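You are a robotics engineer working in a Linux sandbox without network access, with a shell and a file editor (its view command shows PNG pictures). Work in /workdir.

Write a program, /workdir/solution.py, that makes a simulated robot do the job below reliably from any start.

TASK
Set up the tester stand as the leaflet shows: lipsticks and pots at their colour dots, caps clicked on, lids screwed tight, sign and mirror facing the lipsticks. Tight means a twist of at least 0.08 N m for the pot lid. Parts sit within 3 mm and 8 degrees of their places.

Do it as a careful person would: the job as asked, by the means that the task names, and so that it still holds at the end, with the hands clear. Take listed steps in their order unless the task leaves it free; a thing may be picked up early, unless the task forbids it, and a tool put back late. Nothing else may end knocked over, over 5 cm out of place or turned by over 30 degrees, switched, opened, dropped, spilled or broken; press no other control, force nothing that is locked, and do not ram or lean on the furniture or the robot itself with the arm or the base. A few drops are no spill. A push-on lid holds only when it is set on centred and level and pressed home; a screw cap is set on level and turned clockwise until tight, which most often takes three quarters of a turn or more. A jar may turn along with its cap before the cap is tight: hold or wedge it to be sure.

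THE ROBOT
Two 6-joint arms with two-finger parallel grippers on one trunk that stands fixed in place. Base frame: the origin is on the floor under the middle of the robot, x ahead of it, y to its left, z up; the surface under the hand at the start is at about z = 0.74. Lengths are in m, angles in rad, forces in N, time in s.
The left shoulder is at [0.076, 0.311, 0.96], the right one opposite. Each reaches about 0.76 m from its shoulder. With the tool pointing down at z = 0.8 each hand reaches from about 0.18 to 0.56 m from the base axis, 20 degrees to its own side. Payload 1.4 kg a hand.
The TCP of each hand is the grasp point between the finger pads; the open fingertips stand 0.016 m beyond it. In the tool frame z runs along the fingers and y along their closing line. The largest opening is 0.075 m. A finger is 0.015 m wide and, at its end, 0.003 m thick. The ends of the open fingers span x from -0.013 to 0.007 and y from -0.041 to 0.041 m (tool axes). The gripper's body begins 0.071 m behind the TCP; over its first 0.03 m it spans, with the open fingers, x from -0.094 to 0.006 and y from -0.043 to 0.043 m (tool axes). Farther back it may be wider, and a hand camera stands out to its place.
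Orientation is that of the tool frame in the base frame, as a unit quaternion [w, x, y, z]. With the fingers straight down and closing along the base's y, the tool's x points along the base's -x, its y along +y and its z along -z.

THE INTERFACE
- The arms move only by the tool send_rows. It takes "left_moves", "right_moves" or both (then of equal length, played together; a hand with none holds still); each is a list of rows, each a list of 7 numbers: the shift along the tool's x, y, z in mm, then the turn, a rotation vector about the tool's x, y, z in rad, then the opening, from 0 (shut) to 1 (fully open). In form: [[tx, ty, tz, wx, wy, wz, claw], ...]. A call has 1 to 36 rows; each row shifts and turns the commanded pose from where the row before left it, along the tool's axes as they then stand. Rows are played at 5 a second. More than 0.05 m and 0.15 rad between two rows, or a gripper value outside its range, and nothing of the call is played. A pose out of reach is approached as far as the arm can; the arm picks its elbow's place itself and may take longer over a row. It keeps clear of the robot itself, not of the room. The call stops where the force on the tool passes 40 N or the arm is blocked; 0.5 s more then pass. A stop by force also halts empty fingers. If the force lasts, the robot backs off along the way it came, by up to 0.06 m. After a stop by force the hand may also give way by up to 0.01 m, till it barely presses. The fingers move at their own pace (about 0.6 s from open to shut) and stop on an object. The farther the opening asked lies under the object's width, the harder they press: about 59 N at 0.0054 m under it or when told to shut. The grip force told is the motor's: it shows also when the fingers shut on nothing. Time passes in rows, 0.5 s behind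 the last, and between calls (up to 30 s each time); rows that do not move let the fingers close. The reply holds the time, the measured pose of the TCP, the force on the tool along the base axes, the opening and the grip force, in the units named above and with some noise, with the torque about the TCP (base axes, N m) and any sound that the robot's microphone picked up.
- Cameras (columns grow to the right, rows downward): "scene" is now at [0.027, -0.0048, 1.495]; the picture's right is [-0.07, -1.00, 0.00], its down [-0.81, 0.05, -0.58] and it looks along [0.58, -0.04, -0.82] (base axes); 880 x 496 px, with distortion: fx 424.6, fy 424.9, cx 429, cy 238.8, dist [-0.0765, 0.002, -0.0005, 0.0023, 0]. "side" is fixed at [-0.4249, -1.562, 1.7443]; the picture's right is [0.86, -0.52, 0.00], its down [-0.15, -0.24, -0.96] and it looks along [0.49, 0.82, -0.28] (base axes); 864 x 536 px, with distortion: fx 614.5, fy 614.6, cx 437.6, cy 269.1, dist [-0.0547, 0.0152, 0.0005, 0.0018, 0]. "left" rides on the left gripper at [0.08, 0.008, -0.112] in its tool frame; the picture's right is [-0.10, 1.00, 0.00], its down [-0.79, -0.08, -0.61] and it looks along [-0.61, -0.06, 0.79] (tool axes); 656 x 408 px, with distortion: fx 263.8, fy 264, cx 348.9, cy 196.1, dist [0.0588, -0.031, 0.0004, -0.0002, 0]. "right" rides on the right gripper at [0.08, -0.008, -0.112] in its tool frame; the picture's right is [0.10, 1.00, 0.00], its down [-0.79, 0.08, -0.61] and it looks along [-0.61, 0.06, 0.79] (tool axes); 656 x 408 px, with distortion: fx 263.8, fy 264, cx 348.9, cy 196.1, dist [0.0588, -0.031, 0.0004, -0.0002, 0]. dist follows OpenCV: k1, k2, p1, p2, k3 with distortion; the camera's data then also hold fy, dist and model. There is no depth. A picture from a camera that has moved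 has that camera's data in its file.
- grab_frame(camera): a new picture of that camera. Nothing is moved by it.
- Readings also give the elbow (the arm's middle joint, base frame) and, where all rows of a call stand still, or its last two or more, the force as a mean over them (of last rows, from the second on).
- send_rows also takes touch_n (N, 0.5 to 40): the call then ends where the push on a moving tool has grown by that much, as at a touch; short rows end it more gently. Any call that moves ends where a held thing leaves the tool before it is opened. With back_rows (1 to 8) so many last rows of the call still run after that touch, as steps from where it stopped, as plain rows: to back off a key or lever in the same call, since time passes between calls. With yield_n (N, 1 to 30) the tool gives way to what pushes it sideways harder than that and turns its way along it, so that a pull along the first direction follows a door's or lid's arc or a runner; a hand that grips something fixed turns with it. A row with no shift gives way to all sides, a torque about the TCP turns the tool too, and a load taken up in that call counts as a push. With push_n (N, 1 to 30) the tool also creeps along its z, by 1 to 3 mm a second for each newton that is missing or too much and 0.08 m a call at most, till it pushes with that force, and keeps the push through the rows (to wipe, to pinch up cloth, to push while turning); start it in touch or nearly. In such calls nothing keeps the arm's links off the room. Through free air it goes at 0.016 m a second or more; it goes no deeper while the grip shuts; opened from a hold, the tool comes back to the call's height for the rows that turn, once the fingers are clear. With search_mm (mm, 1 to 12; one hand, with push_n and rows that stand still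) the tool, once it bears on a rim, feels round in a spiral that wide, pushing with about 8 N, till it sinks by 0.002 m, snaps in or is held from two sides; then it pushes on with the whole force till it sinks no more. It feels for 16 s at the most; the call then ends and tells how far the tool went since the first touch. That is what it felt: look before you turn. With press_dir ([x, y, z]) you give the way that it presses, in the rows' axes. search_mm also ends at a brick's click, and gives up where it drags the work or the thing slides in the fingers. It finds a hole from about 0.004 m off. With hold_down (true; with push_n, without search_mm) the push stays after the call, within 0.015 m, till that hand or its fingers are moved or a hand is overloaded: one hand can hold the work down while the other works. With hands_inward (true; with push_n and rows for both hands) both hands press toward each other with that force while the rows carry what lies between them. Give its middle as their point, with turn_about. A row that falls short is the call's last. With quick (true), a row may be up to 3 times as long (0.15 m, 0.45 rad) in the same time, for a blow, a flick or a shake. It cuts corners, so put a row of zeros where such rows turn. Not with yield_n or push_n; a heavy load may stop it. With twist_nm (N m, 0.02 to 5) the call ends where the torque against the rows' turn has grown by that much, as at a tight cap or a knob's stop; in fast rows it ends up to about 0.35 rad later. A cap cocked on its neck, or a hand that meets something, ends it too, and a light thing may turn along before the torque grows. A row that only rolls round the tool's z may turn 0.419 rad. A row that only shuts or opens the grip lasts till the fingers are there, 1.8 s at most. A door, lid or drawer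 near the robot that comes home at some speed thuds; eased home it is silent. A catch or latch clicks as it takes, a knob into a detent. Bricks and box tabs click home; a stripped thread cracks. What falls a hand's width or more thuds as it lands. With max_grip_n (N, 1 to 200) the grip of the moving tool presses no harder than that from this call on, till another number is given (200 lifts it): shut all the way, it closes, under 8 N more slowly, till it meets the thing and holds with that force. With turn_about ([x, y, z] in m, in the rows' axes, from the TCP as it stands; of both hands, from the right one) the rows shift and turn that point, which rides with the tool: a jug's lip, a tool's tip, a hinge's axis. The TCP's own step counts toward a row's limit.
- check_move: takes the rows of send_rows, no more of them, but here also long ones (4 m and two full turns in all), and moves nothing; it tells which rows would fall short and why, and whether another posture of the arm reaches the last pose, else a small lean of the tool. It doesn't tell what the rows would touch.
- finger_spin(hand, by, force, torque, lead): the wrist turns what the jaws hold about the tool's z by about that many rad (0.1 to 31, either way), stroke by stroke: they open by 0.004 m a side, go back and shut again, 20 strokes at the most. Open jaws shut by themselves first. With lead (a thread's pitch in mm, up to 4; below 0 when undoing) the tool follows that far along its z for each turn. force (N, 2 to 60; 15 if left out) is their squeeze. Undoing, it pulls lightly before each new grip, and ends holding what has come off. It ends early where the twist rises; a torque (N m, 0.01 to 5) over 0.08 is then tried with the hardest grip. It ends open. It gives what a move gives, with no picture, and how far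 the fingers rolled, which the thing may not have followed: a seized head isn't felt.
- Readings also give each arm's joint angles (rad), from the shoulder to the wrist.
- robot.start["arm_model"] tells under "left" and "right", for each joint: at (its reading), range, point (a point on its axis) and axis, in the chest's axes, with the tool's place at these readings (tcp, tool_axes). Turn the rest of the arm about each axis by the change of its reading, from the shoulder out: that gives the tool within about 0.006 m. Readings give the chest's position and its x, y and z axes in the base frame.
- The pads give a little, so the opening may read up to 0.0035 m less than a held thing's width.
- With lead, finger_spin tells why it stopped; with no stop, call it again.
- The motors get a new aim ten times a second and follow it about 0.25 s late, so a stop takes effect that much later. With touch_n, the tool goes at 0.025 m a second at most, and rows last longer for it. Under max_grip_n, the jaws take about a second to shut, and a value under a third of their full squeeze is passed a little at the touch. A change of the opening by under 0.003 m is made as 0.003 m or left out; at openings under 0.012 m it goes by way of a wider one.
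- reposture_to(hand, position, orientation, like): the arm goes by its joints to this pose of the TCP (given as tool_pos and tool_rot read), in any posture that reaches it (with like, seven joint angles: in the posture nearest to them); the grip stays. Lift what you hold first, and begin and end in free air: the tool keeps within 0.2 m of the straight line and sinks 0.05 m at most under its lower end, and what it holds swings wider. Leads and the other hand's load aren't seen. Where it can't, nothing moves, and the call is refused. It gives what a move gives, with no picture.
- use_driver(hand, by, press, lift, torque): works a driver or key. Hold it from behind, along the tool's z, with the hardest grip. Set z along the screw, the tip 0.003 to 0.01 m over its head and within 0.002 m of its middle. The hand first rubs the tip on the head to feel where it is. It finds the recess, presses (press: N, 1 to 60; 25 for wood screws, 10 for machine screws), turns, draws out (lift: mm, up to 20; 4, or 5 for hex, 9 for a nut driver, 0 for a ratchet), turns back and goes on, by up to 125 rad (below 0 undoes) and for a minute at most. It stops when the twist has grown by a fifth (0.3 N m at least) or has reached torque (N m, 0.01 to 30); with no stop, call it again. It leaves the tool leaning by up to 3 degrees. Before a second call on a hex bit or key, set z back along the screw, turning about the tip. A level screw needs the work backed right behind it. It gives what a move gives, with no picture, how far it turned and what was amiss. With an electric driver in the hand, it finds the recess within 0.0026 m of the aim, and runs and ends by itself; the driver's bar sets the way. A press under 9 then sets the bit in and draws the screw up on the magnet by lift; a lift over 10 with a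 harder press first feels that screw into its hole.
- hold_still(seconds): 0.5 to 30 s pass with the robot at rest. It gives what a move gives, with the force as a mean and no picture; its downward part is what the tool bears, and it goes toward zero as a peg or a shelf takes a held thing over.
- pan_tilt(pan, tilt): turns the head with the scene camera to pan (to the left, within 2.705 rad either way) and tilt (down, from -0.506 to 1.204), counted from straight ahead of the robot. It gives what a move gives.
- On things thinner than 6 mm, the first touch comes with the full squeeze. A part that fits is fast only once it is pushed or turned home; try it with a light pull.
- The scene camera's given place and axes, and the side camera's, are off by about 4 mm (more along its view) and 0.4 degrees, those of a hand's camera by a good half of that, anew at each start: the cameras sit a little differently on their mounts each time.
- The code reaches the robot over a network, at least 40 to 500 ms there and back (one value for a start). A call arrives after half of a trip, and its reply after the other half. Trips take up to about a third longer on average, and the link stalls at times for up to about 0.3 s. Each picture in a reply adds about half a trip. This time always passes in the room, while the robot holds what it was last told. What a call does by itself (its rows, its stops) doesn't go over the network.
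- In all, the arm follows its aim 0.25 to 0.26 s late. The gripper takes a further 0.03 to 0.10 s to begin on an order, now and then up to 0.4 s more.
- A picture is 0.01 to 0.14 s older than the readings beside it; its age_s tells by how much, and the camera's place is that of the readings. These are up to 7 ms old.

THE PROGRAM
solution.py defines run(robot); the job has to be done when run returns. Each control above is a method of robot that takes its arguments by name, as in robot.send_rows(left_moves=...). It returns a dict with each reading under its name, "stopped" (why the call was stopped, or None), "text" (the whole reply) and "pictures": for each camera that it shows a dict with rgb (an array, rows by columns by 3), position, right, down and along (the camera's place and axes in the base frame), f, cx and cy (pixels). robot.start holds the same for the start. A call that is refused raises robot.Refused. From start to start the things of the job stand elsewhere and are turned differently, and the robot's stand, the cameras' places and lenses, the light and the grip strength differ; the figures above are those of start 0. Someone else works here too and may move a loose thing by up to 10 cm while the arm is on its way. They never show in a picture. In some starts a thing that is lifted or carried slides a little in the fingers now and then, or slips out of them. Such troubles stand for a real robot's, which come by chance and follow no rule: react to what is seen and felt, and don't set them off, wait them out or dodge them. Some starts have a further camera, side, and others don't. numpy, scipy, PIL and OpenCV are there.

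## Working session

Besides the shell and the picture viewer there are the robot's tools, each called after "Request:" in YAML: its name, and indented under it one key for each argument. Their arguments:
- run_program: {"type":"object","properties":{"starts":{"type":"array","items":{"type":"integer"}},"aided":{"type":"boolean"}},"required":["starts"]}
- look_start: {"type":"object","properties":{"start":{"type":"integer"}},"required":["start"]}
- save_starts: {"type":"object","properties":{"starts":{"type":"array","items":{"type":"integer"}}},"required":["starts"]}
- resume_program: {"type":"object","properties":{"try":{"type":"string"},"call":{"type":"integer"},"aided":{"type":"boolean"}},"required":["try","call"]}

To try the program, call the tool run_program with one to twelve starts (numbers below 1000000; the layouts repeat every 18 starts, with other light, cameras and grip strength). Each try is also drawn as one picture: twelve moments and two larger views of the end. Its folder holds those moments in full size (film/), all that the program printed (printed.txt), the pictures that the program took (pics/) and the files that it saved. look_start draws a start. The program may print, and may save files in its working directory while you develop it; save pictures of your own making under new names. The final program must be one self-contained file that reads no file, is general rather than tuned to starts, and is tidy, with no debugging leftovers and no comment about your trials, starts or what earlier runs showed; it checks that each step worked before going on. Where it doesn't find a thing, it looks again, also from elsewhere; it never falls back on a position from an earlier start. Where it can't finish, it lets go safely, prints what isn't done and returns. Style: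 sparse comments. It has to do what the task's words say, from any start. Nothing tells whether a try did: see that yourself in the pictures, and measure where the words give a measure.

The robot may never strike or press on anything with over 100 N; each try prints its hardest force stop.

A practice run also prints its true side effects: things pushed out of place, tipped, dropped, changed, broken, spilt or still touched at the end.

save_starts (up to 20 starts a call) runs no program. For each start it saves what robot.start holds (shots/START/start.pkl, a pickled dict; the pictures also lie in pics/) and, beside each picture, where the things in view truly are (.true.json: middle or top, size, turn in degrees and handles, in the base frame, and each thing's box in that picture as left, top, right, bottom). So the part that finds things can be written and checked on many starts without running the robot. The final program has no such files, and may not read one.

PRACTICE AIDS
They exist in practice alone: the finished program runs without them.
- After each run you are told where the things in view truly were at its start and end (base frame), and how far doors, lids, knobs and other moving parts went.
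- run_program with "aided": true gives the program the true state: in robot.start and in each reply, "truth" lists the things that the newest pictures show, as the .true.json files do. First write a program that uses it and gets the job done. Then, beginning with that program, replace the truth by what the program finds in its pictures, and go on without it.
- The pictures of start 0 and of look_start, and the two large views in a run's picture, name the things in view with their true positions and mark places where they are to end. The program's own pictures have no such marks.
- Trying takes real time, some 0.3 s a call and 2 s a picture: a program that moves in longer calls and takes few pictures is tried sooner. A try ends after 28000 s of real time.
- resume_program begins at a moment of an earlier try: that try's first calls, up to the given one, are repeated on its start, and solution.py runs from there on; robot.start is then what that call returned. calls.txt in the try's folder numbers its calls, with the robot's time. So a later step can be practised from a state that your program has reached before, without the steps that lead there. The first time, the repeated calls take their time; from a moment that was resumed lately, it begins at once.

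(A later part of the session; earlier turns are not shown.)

Request:
run_program:
  starts: [72,73,74,75,76,77,78,79,80]

```text
start 72: the program ran to its end; ended at 2540 s after 1233 calls; force stops 0; side effects: none; picture: runs/054_start72/film.png
truly, at the start (base frame, m): tester stand middle [0.519, -0.083, 0.76], turned -86.0 degrees; tester lipstick middle [0.53, 0.165, 0.78], turned -90.0 degrees; tester lipstick middle [0.346, 0.301, 0.774], turned 80.0 degrees; tester lipstick middle [0.47, 0.115, 0.78], turned -90.0 degrees; tester lipstick middle [0.53, 0.215, 0.78], turned -90.0 degrees; tester lipstick middle [0.369, 0.204, 0.774], turned 170.0 degrees; cream pot middle [0.491, -0.428, 0.764], turned 50.0 degrees; cream pot middle [0.461, -0.271, 0.764], turned 135.0 degrees; cream pot middle [0.475, -0.37, 0.764], turned -90.0 degrees; swab cup middle [0.65, -0.292, 0.78], turned -179.0 degrees; tester sign middle [0.655, 0.19, 0.796], turned -90.0 degrees; tester mirror middle [0.655, -0.415, 0.796], turned -90.0 degrees; lipstick cap middle [0.602, 0.295, 0.756], turned 79.0 degrees; lipstick cap middle [0.6, 0.223, 0.756], turned 100.0 degrees; lipstick cap middle [0.568, 0.17, 0.756], turned -78.0 degrees; lipstick cap middle [0.576, 0.113, 0.756], turned -125.0 degrees
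truly, at the end (base frame, m): tester stand middle [0.33, -0.044, 0.76], turned -90.0 degrees; tester lipstick middle [0.283, 0.057, 0.784], turned -162.0 degrees; tester lipstick middle [0.283, 0.007, 0.784], turned 70.0 degrees; tester lipstick middle [0.282, -0.043, 0.784], turned -141.0 degrees; tester lipstick middle [0.282, -0.093, 0.784], turned -125.0 degrees; tester lipstick middle [0.281, -0.144, 0.784], turned 98.0 degrees; cream pot middle [0.339, 0.054, 0.778], turned -2.0 degrees; cream pot middle [0.338, -0.01, 0.778], turned -2.0 degrees; cream pot middle [0.338, -0.074, 0.778], turned -2.0 degrees; swab cup middle [0.339, -0.142, 0.794], turned -130.0 degrees; tester sign middle [0.392, 0.005, 0.81], turned -90.0 degrees; tester mirror middle [0.392, -0.131, 0.81], turned -91.0 degrees; lipstick cap middle [0.282, -0.093, 0.803], turned -61.0 degrees; lipstick cap middle [0.282, -0.043, 0.803], turned -65.0 degrees; lipstick cap middle [0.283, 0.007, 0.803], turned -35.0 degrees; lipstick cap middle [0.281, -0.144, 0.803], turned 20.0 degrees
Setback: the yellow pot has slipped from the fingers
Setback: the yellow pot has slipped from the fingers
Setback: the yellow pot has slipped from the fingers
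Setback: the yellow pot has slipped from the fingers
Setback: the purple lipstick has slipped from the fingers
The tester stand is set up.

start 73: the program ran to its end; ended at 2349 s after 1092 calls; force stops 0; side effects: none; picture: runs/054_start73/film.png
truly, at the start (base frame, m): tester stand middle [0.528, -0.136, 0.76], turned -165.0 degrees; tester lipstick middle [0.53, 0.165, 0.78], turned -90.0 degrees; tester lipstick middle [0.448, 0.29, 0.78], turned 177.0 degrees; tester lipstick middle [0.47, 0.115, 0.78], turned -90.0 degrees; tester lipstick middle [0.53, 0.24, 0.78], turned 38.0 degrees; tester lipstick middle [0.468, 0.159, 0.78], turned -109.0 degrees; cream pot middle [0.475, -0.44, 0.764], turned -90.0 degrees; cream pot middle [0.466, -0.282, 0.764], turned 0.0 degrees; cream pot middle [0.487, -0.373, 0.764], turned 90.0 degrees; swab cup middle [0.602, -0.315, 0.78], turned 125.0 degrees; tester sign middle [0.655, 0.19, 0.796], turned -90.0 degrees; tester mirror middle [0.655, -0.415, 0.796], turned -90.0 degrees; lipstick cap middle [0.607, 0.277, 0.756], turned 96.0 degrees; lipstick cap middle [0.593, 0.185, 0.756], turned -36.0 degrees; lipstick cap middle [0.576, 0.143, 0.756], turned -42.0 degrees; lipstick cap middle [0.632, 0.029, 0.75], turned 101.0 degrees
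truly, at the end (base frame, m): tester stand middle [0.338, -0.038, 0.76], turned -90.0 degrees; tester lipstick middle [0.289, 0.063, 0.784], turned -158.0 degrees; tester lipstick middle [0.289, 0.013, 0.784], turned -152.0 degrees; tester lipstick middle [0.29, -0.037, 0.784], turned -160.0 degrees; tester lipstick middle [0.291, -0.088, 0.784], turned -32.0 degrees; tester lipstick middle [0.291, -0.139, 0.784], turned 82.0 degrees; cream pot middle [0.345, 0.061, 0.778], turned -2.0 degrees; cream pot middle [0.346, -0.004, 0.778], turned 89.0 degrees; cream pot middle [0.346, -0.067, 0.778], turned -2.0 degrees; swab cup middle [0.346, -0.135, 0.794], turned 175.0 degrees; tester sign middle [0.399, 0.012, 0.81], turned -90.0 degrees; tester mirror middle [0.4, -0.124, 0.81], turned -90.0 degrees; lipstick cap middle [0.289, 0.013, 0.803], turned -26.0 degrees; lipstick cap middle [0.291, -0.088, 0.803], turned 10.0 degrees; lipstick cap middle [0.29, -0.037, 0.803], turned -86.0 degrees; lipstick cap middle [0.291, -0.139, 0.803], turned 75.0 degrees
Setback: the blue pot has slipped from the fingers
Setback: the blue pot has slipped from the fingers
Setback: the lid is not where it was
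The tester stand is set up.

start 74: the program ran to its end; ended at 1682 s after 960 calls; force stops 0; side effects: none; picture: runs/054_start74/film.png
truly, at the start (base frame, m): tester stand middle [0.54, -0.09, 0.76], turned -90.0 degrees; tester lipstick middle [0.536, 0.165, 0.78], turned -87.0 degrees; tester lipstick middle [0.395, 0.291, 0.774], turned 166.0 degrees; tester lipstick middle [0.483, 0.083, 0.78], turned -9.0 degrees; tester lipstick middle [0.533, 0.215, 0.78], turned -87.0 degrees; tester lipstick middle [0.382, 0.204, 0.774], turned 51.0 degrees; cream pot middle [0.485, -0.443, 0.764], turned 102.0 degrees; cream pot middle [0.463, -0.269, 0.764], turned -171.0 degrees; cream pot middle [0.472, -0.364, 0.764], turned -88.0 degrees; swab cup middle [0.669, -0.253, 0.78], turned -175.0 degrees; tester sign middle [0.659, 0.197, 0.796], turned -87.0 degrees; tester mirror middle [0.653, -0.403, 0.796], turned -88.0 degrees; lipstick cap middle [0.568, 0.284, 0.756], turned 111.0 degrees; lipstick cap middle [0.593, 0.224, 0.767], turned 3.0 degrees; lipstick cap middle [0.578, 0.164, 0.756], turned 89.0 degrees; lipstick cap middle [0.6, 0.093, 0.756], turned -152.0 degrees
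truly, at the end (base frame, m): tester stand middle [0.332, -0.041, 0.76], turned -90.0 degrees; tester lipstick middle [0.285, 0.059, 0.784], turned -158.0 degrees; tester lipstick middle [0.285, 0.01, 0.784], turned 158.0 degrees; tester lipstick middle [0.284, -0.04, 0.784], turned -58.0 degrees; tester lipstick middle [0.284, -0.092, 0.784], turned -158.0 degrees; tester lipstick middle [0.283, -0.142, 0.784], turned -18.0 degrees; cream pot middle [0.341, 0.057, 0.778], turned 177.0 degrees; cream pot middle [0.341, -0.007, 0.778], turned -92.0 degrees; cream pot middle [0.34, -0.071, 0.778], turned -92.0 degrees; swab cup middle [0.341, -0.139, 0.794], turned -123.0 degrees; tester sign middle [0.397, 0.008, 0.81], turned -90.0 degrees; tester mirror middle [0.394, -0.128, 0.81], turned -90.0 degrees; lipstick cap middle [0.283, -0.142, 0.803], turned 73.0 degrees; lipstick cap middle [0.285, 0.059, 0.803], turned -63.0 degrees; lipstick cap middle [0.285, 0.01, 0.803], turned 87.0 degrees; lipstick cap middle [0.284, -0.092, 0.803], turned -30.0 degrees
Setback: the stand is not where it was
The tester stand is set up.

start 75: the program ran to its end; ended at 2199 s after 1008 calls; force stops 0; side effects: none; picture: runs/054_start75/film.png
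truly, at the start (base frame, m): tester stand middle [0.49, -0.04, 0.76], turned -90.0 degrees; tester lipstick middle [0.48, 0.215, 0.78], turned -90.0 degrees; tester lipstick middle [0.428, 0.341, 0.78], turned 149.0 degrees; tester lipstick middle [0.443, 0.187, 0.78], turned 72.0 degrees; tester lipstick middle [0.48, 0.265, 0.78], turned -90.0 degrees; tester lipstick middle [0.389, 0.211, 0.78], turned 142.0 degrees; cream pot middle [0.425, -0.39, 0.764], turned -90.0 degrees; cream pot middle [0.425, -0.25, 0.764], turned -90.0 degrees; cream pot middle [0.425, -0.32, 0.764], turned -90.0 degrees; swab cup middle [0.671, -0.221, 0.757], turned 101.0 degrees; tester sign middle [0.605, 0.24, 0.796], turned -90.0 degrees; tester mirror middle [0.605, -0.365, 0.796], turned -90.0 degrees; lipstick cap middle [0.57, 0.331, 0.756], turned 59.0 degrees; lipstick cap middle [0.54, 0.27, 0.767], turned 0.0 degrees; lipstick cap middle [0.516, 0.23, 0.756], turned -56.0 degrees; lipstick cap middle [0.573, 0.179, 0.756], turned 151.0 degrees
truly, at the end (base frame, m): tester stand middle [0.341, -0.048, 0.76], turned -90.0 degrees; tester lipstick middle [0.292, 0.052, 0.784], turned -160.0 degrees; tester lipstick middle [0.293, 0.002, 0.784], turned 139.0 degrees; tester lipstick middle [0.293, -0.048, 0.784], turned 62.0 degrees; tester lipstick middle [0.293, -0.098, 0.784], turned -180.0 degrees; tester lipstick middle [0.293, -0.149, 0.784], turned -13.0 degrees; cream pot middle [0.349, 0.05, 0.778], turned -2.0 degrees; cream pot middle [0.349, -0.014, 0.778], turned -91.0 degrees; cream pot middle [0.349, -0.078, 0.778], turned -92.0 degrees; swab cup middle [0.35, -0.146, 0.794], turned 132.0 degrees; tester sign middle [0.403, 0.001, 0.81], turned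 -90.0 degrees; tester mirror middle [0.403, -0.135, 0.81], turned -90.0 degrees; lipstick cap middle [0.293, -0.149, 0.803], turned 46.0 degrees; lipstick cap middle [0.292, 0.052, 0.803], turned 10.0 degrees; lipstick cap middle [0.293, -0.048, 0.803], turned -108.0 degrees; lipstick cap middle [0.293, -0.098, 0.803], turned -126.0 degrees
The tester stand is set up.

start 76: the program ran to its end; ended at 2042 s after 966 calls; force stops 0; side effects: none; picture: runs/054_start76/film.png
truly, at the start (base frame, m): tester stand middle [0.537, -0.073, 0.76], turned 168.0 degrees; tester lipstick middle [0.53, 0.165, 0.78], turned -90.0 degrees; tester lipstick middle [0.358, 0.303, 0.774], turned -107.0 degrees; tester lipstick middle [0.47, 0.115, 0.78], turned -90.0 degrees; tester lipstick middle [0.53, 0.215, 0.78], turned -90.0 degrees; tester lipstick middle [0.339, 0.194, 0.774], turned -140.0 degrees; cream pot middle [0.475, -0.44, 0.764], turned -90.0 degrees; cream pot middle [0.498, -0.241, 0.762], turned 130.0 degrees; cream pot middle [0.489, -0.37, 0.764], turned -60.0 degrees; swab cup middle [0.629, -0.29, 0.78], turned -130.0 degrees; tester sign middle [0.655, 0.19, 0.796], turned -90.0 degrees; tester mirror middle [0.655, -0.415, 0.796], turned -90.0 degrees; lipstick cap middle [0.619, 0.291, 0.755], turned -45.0 degrees; lipstick cap middle [0.611, 0.229, 0.756], turned -102.0 degrees; lipstick cap middle [0.568, 0.164, 0.756], turned -75.0 degrees; lipstick cap middle [0.565, 0.129, 0.756], turned 125.0 degrees
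truly, at the end (base frame, m): tester stand middle [0.338, -0.039, 0.76], turned -89.0 degrees; tester lipstick middle [0.289, 0.061, 0.784], turned -141.0 degrees; tester lipstick middle [0.29, 0.01, 0.784], turned -119.0 degrees; tester lipstick middle [0.29, -0.039, 0.784], turned -160.0 degrees; tester lipstick middle [0.292, -0.09, 0.784], turned -140.0 degrees; tester lipstick middle [0.292, -0.14, 0.784], turned 69.0 degrees; cream pot middle [0.345, 0.059, 0.778], turned -91.0 degrees; cream pot middle [0.346, -0.005, 0.778], turned 89.0 degrees; cream pot middle [0.347, -0.069, 0.778], turned -91.0 degrees; swab cup middle [0.348, -0.138, 0.794], turned -79.0 degrees; tester sign middle [0.4, 0.01, 0.81], turned -89.0 degrees; tester mirror middle [0.401, -0.125, 0.81], turned -89.0 degrees; lipstick cap middle [0.292, -0.14, 0.803], turned 82.0 degrees; lipstick cap middle [0.29, 0.01, 0.803], turned -86.0 degrees; lipstick cap middle [0.292, -0.09, 0.803], turned -113.0 degrees; lipstick cap middle [0.29, -0.039, 0.803], turned -47.0 degrees
The tester stand is set up.

start 77: the program ran to its end; ended at 2297 s after 1320 calls; force stops 0; side effects: none; picture: runs/054_start77/film.png
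truly, at the start (base frame, m): tester stand middle [0.54, -0.09, 0.76], turned -90.0 degrees; tester lipstick middle [0.53, 0.165, 0.78], turned -90.0 degrees; tester lipstick middle [0.339, 0.199, 0.774], turned -159.0 degrees; tester lipstick middle [0.464, 0.081, 0.78], turned 149.0 degrees; tester lipstick middle [0.546, 0.236, 0.78], turned 116.0 degrees; tester lipstick middle [0.283, 0.199, 0.774], turned -158.0 degrees; cream pot middle [0.475, -0.44, 0.764], turned -90.0 degrees; cream pot middle [0.475, -0.271, 0.764], turned 57.0 degrees; cream pot middle [0.465, -0.382, 0.764], turned 86.0 degrees; swab cup middle [0.73, -0.338, 0.757], turned 82.0 degrees; tester sign middle [0.655, 0.19, 0.796], turned -90.0 degrees; tester mirror middle [0.655, -0.415, 0.796], turned -90.0 degrees; lipstick cap middle [0.594, 0.29, 0.756], turned 167.0 degrees; lipstick cap middle [0.59, 0.22, 0.767], turned 0.0 degrees; lipstick cap middle [0.609, 0.17, 0.756], turned -156.0 degrees; lipstick cap middle [0.592, 0.097, 0.756], turned 135.0 degrees
truly, at the end (base frame, m): tester stand middle [0.338, -0.042, 0.76], turned -90.0 degrees; tester lipstick middle [0.29, 0.059, 0.784], turned -161.0 degrees; tester lipstick middle [0.29, 0.009, 0.784], turned 130.0 degrees; tester lipstick middle [0.29, -0.041, 0.784], turned 98.0 degrees; tester lipstick middle [0.289, -0.091, 0.784], turned 46.0 degrees; tester lipstick middle [0.289, -0.142, 0.784], turned -169.0 degrees; cream pot middle [0.347, 0.057, 0.778], turned -2.0 degrees; cream pot middle [0.346, -0.008, 0.778], turned 178.0 degrees; cream pot middle [0.346, -0.072, 0.778], turned 88.0 degrees; swab cup middle [0.346, -0.139, 0.794], turned 123.0 degrees; tester sign middle [0.4, 0.007, 0.81], turned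 -91.0 degrees; tester mirror middle [0.399, -0.128, 0.81], turned -90.0 degrees; lipstick cap middle [0.29, -0.041, 0.803], turned -52.0 degrees; lipstick cap middle [0.29, 0.059, 0.803], turned -69.0 degrees; lipstick cap middle [0.289, -0.142, 0.803], turned 62.0 degrees; lipstick cap middle [0.289, -0.091, 0.803], turned 9.0 degrees
Setback: the blue pot is not where it was
Setback: the sign does not go in
Setback: the sign does not go in
Setback: the sign does not go in
The tester stand is set up.

start 78: the program ran to its end; ended at 1859 s after 991 calls; force stops 0; side effects: none; picture: runs/054_start78/film.png
truly, at the start (base frame, m): tester stand middle [0.526, -0.065, 0.76], turned 165.0 degrees; tester lipstick middle [0.53, 0.165, 0.78], turned -90.0 degrees; tester lipstick middle [0.3, 0.301, 0.774], turned -157.0 degrees; tester lipstick middle [0.489, 0.083, 0.78], turned -69.0 degrees; tester lipstick middle [0.537, 0.248, 0.78], turned -138.0 degrees; tester lipstick middle [0.449, 0.229, 0.78], turned 110.0 degrees; cream pot middle [0.475, -0.44, 0.764], turned -90.0 degrees; cream pot middle [0.485, -0.265, 0.764], turned 15.0 degrees; cream pot middle [0.479, -0.333, 0.764], turned 154.0 degrees; swab cup middle [0.629, -0.266, 0.78], turned 87.0 degrees; tester sign middle [0.655, 0.19, 0.796], turned -90.0 degrees; tester mirror middle [0.655, -0.415, 0.796], turned -90.0 degrees; lipstick cap middle [0.572, 0.294, 0.756], turned -79.0 degrees; lipstick cap middle [0.607, 0.224, 0.756], turned -103.0 degrees; lipstick cap middle [0.569, 0.154, 0.756], turned 124.0 degrees; lipstick cap middle [0.613, 0.103, 0.756], turned 96.0 degrees
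truly, at the end (base frame, m): tester stand middle [0.325, -0.045, 0.76], turned -90.0 degrees; tester lipstick middle [0.276, 0.055, 0.784], turned -163.0 degrees; tester lipstick middle [0.277, 0.006, 0.784], turned 173.0 degrees; tester lipstick middle [0.277, -0.044, 0.784], turned -119.0 degrees; tester lipstick middle [0.277, -0.095, 0.784], turned 156.0 degrees; tester lipstick middle [0.277, -0.145, 0.784], turned 40.0 degrees; cream pot middle [0.332, 0.053, 0.778], turned -2.0 degrees; cream pot middle [0.332, -0.011, 0.778], turned 88.0 degrees; cream pot middle [0.333, -0.075, 0.778], turned 178.0 degrees; swab cup middle [0.334, -0.143, 0.794], turned 136.0 degrees; tester sign middle [0.386, 0.004, 0.81], turned -90.0 degrees; tester mirror middle [0.387, -0.131, 0.81], turned -90.0 degrees; lipstick cap middle [0.277, -0.145, 0.803], turned 21.0 degrees; lipstick cap middle [0.277, -0.044, 0.803], turned -122.0 degrees; lipstick cap middle [0.277, 0.006, 0.803], turned -58.0 degrees; lipstick cap middle [0.277, -0.095, 0.803], turned 6.0 degrees
The tester stand is set up.

start 79: the program ran to its end; ended at 1937 s after 1048 calls; force stops 0; side effects: none; picture: runs/054_start79/film.png
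truly, at the start (base frame, m): tester stand middle [0.54, -0.04, 0.76], turned -90.0 degrees; tester lipstick middle [0.53, 0.215, 0.78], turned -90.0 degrees; tester lipstick middle [0.38, 0.234, 0.774], turned -12.0 degrees; tester lipstick middle [0.459, 0.186, 0.78], turned 45.0 degrees; tester lipstick middle [0.53, 0.265, 0.78], turned -90.0 degrees; tester lipstick middle [0.327, 0.28, 0.774], turned -132.0 degrees; cream pot middle [0.475, -0.39, 0.764], turned -90.0 degrees; cream pot middle [0.475, -0.25, 0.764], turned -90.0 degrees; cream pot middle [0.475, -0.32, 0.764], turned -90.0 degrees; swab cup middle [0.592, -0.233, 0.78], turned -174.0 degrees; tester sign middle [0.655, 0.24, 0.796], turned -90.0 degrees; tester mirror middle [0.655, -0.365, 0.796], turned -90.0 degrees; lipstick cap middle [0.583, 0.313, 0.756], turned 117.0 degrees; lipstick cap middle [0.59, 0.27, 0.767], turned 0.0 degrees; lipstick cap middle [0.566, 0.204, 0.756], turned -69.0 degrees; lipstick cap middle [0.608, 0.13, 0.756], turned -157.0 degrees
truly, at the end (base frame, m): tester stand middle [0.327, -0.045, 0.76], turned -92.0 degrees; tester lipstick middle [0.283, 0.057, 0.784], turned -159.0 degrees; tester lipstick middle [0.281, 0.006, 0.784], turned -84.0 degrees; tester lipstick middle [0.279, -0.043, 0.784], turned -27.0 degrees; tester lipstick middle [0.277, -0.093, 0.784], turned -162.0 degrees; tester lipstick middle [0.275, -0.144, 0.784], turned 117.0 degrees; cream pot middle [0.338, 0.053, 0.778], turned -4.0 degrees; cream pot middle [0.336, -0.012, 0.778], turned -4.0 degrees; cream pot middle [0.334, -0.075, 0.778], turned -93.0 degrees; swab cup middle [0.332, -0.144, 0.794], turned -126.0 degrees; tester sign middle [0.39, 0.002, 0.81], turned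 -92.0 degrees; tester mirror middle [0.386, -0.134, 0.81], turned -92.0 degrees; lipstick cap middle [0.279, -0.043, 0.803], turned -71.0 degrees; lipstick cap middle [0.283, 0.057, 0.803], turned -92.0 degrees; lipstick cap middle [0.277, -0.093, 0.803], turned -99.0 degrees; lipstick cap middle [0.275, -0.144, 0.803], turned -30.0 degrees
Setback: the grip missed the cap
The tester stand is set up.

start 80: the program ran to its end; ended at 2228 s after 1120 calls; force stops 0; side effects: none; picture: runs/054_start80/film.png
truly, at the start (base frame, m): tester stand middle [0.53, -0.101, 0.76], turned 89.0 degrees; tester lipstick middle [0.552, 0.155, 0.78], turned -80.0 degrees; tester lipstick middle [0.29, 0.227, 0.774], turned -30.0 degrees; tester lipstick middle [0.498, 0.049, 0.761], turned -124.0 degrees; tester lipstick middle [0.53, 0.215, 0.78], turned -90.0 degrees; tester lipstick middle [0.503, 0.166, 0.78], turned -61.0 degrees; cream pot middle [0.475, -0.44, 0.764], turned -90.0 degrees; cream pot middle [0.474, -0.291, 0.764], turned 33.0 degrees; cream pot middle [0.462, -0.356, 0.764], turned -106.0 degrees; swab cup middle [0.742, -0.342, 0.757], turned 92.0 degrees; tester sign middle [0.655, 0.19, 0.796], turned -90.0 degrees; tester mirror middle [0.655, -0.415, 0.796], turned -90.0 degrees; lipstick cap middle [0.59, 0.27, 0.767], turned 0.0 degrees; lipstick cap middle [0.599, 0.23, 0.756], turned -53.0 degrees; lipstick cap middle [0.59, 0.165, 0.767], turned 0.0 degrees; lipstick cap middle [0.608, 0.059, 0.75], turned -64.0 degrees
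truly, at the end (base frame, m): tester stand middle [0.331, -0.042, 0.76], turned -90.0 degrees; tester lipstick middle [0.284, 0.059, 0.784], turned -150.0 degrees; tester lipstick middle [0.284, 0.008, 0.784], turned -41.0 degrees; tester lipstick middle [0.284, -0.042, 0.784], turned -147.0 degrees; tester lipstick middle [0.283, -0.092, 0.784], turned -161.0 degrees; tester lipstick middle [0.283, -0.142, 0.784], turned -152.0 degrees; cream pot middle [0.34, 0.056, 0.778], turned -3.0 degrees; cream pot middle [0.339, -0.008, 0.778], turned 88.0 degrees; cream pot middle [0.339, -0.072, 0.778], turned -92.0 degrees; swab cup middle [0.339, -0.14, 0.794], turned 83.0 degrees; tester sign middle [0.393, 0.007, 0.81], turned -90.0 degrees; tester mirror middle [0.393, -0.129, 0.81], turned -90.0 degrees; lipstick cap middle [0.284, 0.008, 0.803], turned -70.0 degrees; lipstick cap middle [0.283, -0.142, 0.803], turned -150.0 degrees; lipstick cap middle [0.284, -0.042, 0.803], turned -70.0 degrees; lipstick cap middle [0.283, -0.092, 0.803], turned -159.0 degrees
Setback: no swab cup is in sight and in reach
Setback: no swab cup is in sight and in reach
The tester stand is set up.
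```

View /workdir/runs/054_start77/film.png

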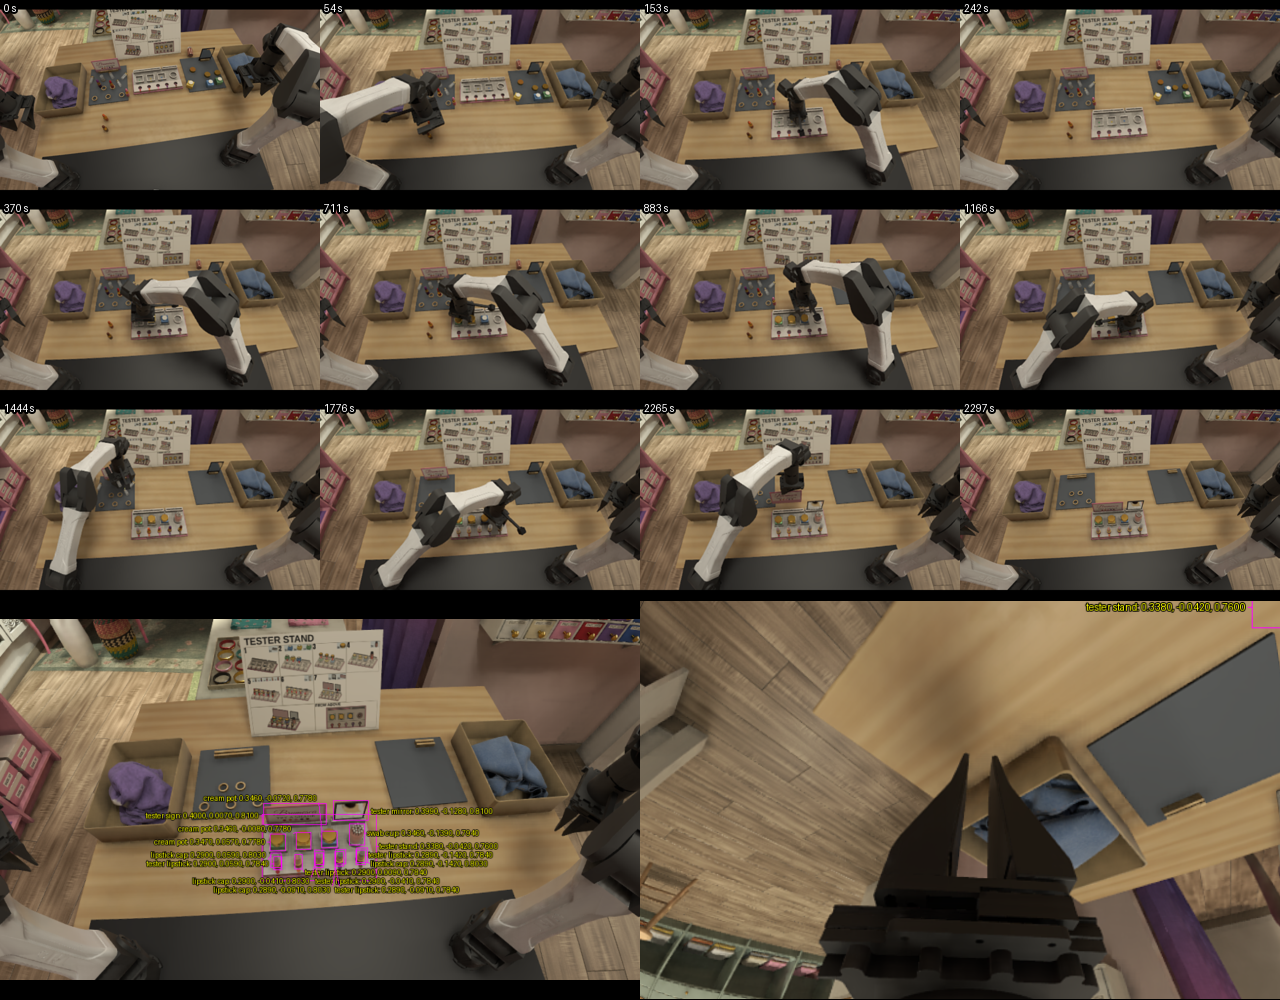

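```bash
cd /workdir && sed -n 1,80p solution.py
```

```text
"""Sets up the tester stand: pots and lids, swab cup, lipsticks and caps, mirror and sign.

The stand is drawn to where both arms reach it from above, and serves to calibrate them. Parts are found by matching
their shapes and colours in several pictures, stood up if they lie, and seated by sight and touch. Poses are 4 x 4
matrices in the base frame; lengths are in m unless they are said to be in mm.
"""
import contextlib
import copy
import functools
import itertools

import cv2
import numpy as np
from scipy.optimize import least_squares
from scipy.spatial import ConvexHull
from scipy.spatial.transform import Rotation

cv2.setNumThreads(1)

MM = 0.001
TABLE = 0.74
EX, EY, EZ = np.eye(3)


class Setback(Exception):
    """A step did not work and can be tried again."""


# ---------------------------------------------------------------- geometry

def rot(vector):
    return cv2.Rodrigues(np.asarray(vector, float))[0]


def rotvec(R):
    return Rotation.from_matrix(R).as_rotvec()


def frame(p=(0, 0, 0), R=np.eye(3)):
    T = np.eye(4)
    T[:3, :3], T[:3, 3] = R, p
    return T


def twist(x):
    return frame(x[:3], rot(x[3:]))


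def untwist(T):
    return np.r_[T[:3, 3], rotvec(T[:3, :3])]


def inv(T):
    return frame(-T[:3, 3] @ T[:3, :3], T[:3, :3].T)


def apply(T, points):
    return points @ T[:3, :3].T + T[:3, 3]


def shifted(T, by):
    return frame(T[:3, 3] + by, T[:3, :3])


def upright(x, y, z, yaw=0.0):
    return frame((x, y, z), rot(yaw * EZ))


def heading(v):
    return np.arctan2(v[1], v[0])


def wrap(angle, period=2 * np.pi):
    return (angle + period / 2) % period - period / 2


def norm(v):
    return np.linalg.norm(v, axis=-1)
```

```bash
cd /workdir && ls runs/054_start72 && ls runs/054_start72/film && ls *.py | tr '\n' ' '; tail -3 runs/054_start72/calls.txt; cat runs/054_start72/printed.txt
```

```text
calls.txt
film
film.png
pics
printed.txt
solution.py
00_0s.png
01_61s.png
02_171s.png
03_263s.png
04_403s.png
05_759s.png
06_937s.png
07_1288s.png
08_1506s.png
09_1852s.png
10_2471s.png
11_2540s.png
cr.py dg.py dims.py drops.py ed.py explib.py fl.py ins.py jl.py kin.py lg.py lib.py lint.py mkfinal.py mont.py ov.py p1.py pv.py rp.py rs.py sl.py slt.py sm.py solution.py st.py standfit.py t.py t10.py t11.py t12.py t13.py t2.py t20.py t21.py t22.py t23.py t24.py t25.py t26.py t27.py t28.py t29.py t3.py t30.py t31.py t32.py t33.py t34.py t4.py t40.py t41.py t42.py t43.py t44.py t45.py t46.py t47.py t48.py t49.py t5.py t50.py t51.py t52.py t53.py t54.py t55.py t56.py t57.py t6.py t60.py t7.py t8.py t9.py vis0.py 1231 2536.2 s grab_frame
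1232 2538.5 s send_rows
1233 2540.3 s send_rows
Setback: the yellow pot has slipped from the fingers
Setback: the yellow pot has slipped from the fingers
Setback: the yellow pot has slipped from the fingers
Setback: the yellow pot has slipped from the fingers
Setback: the purple lipstick has slipped from the fingers
The tester stand is set up.
```

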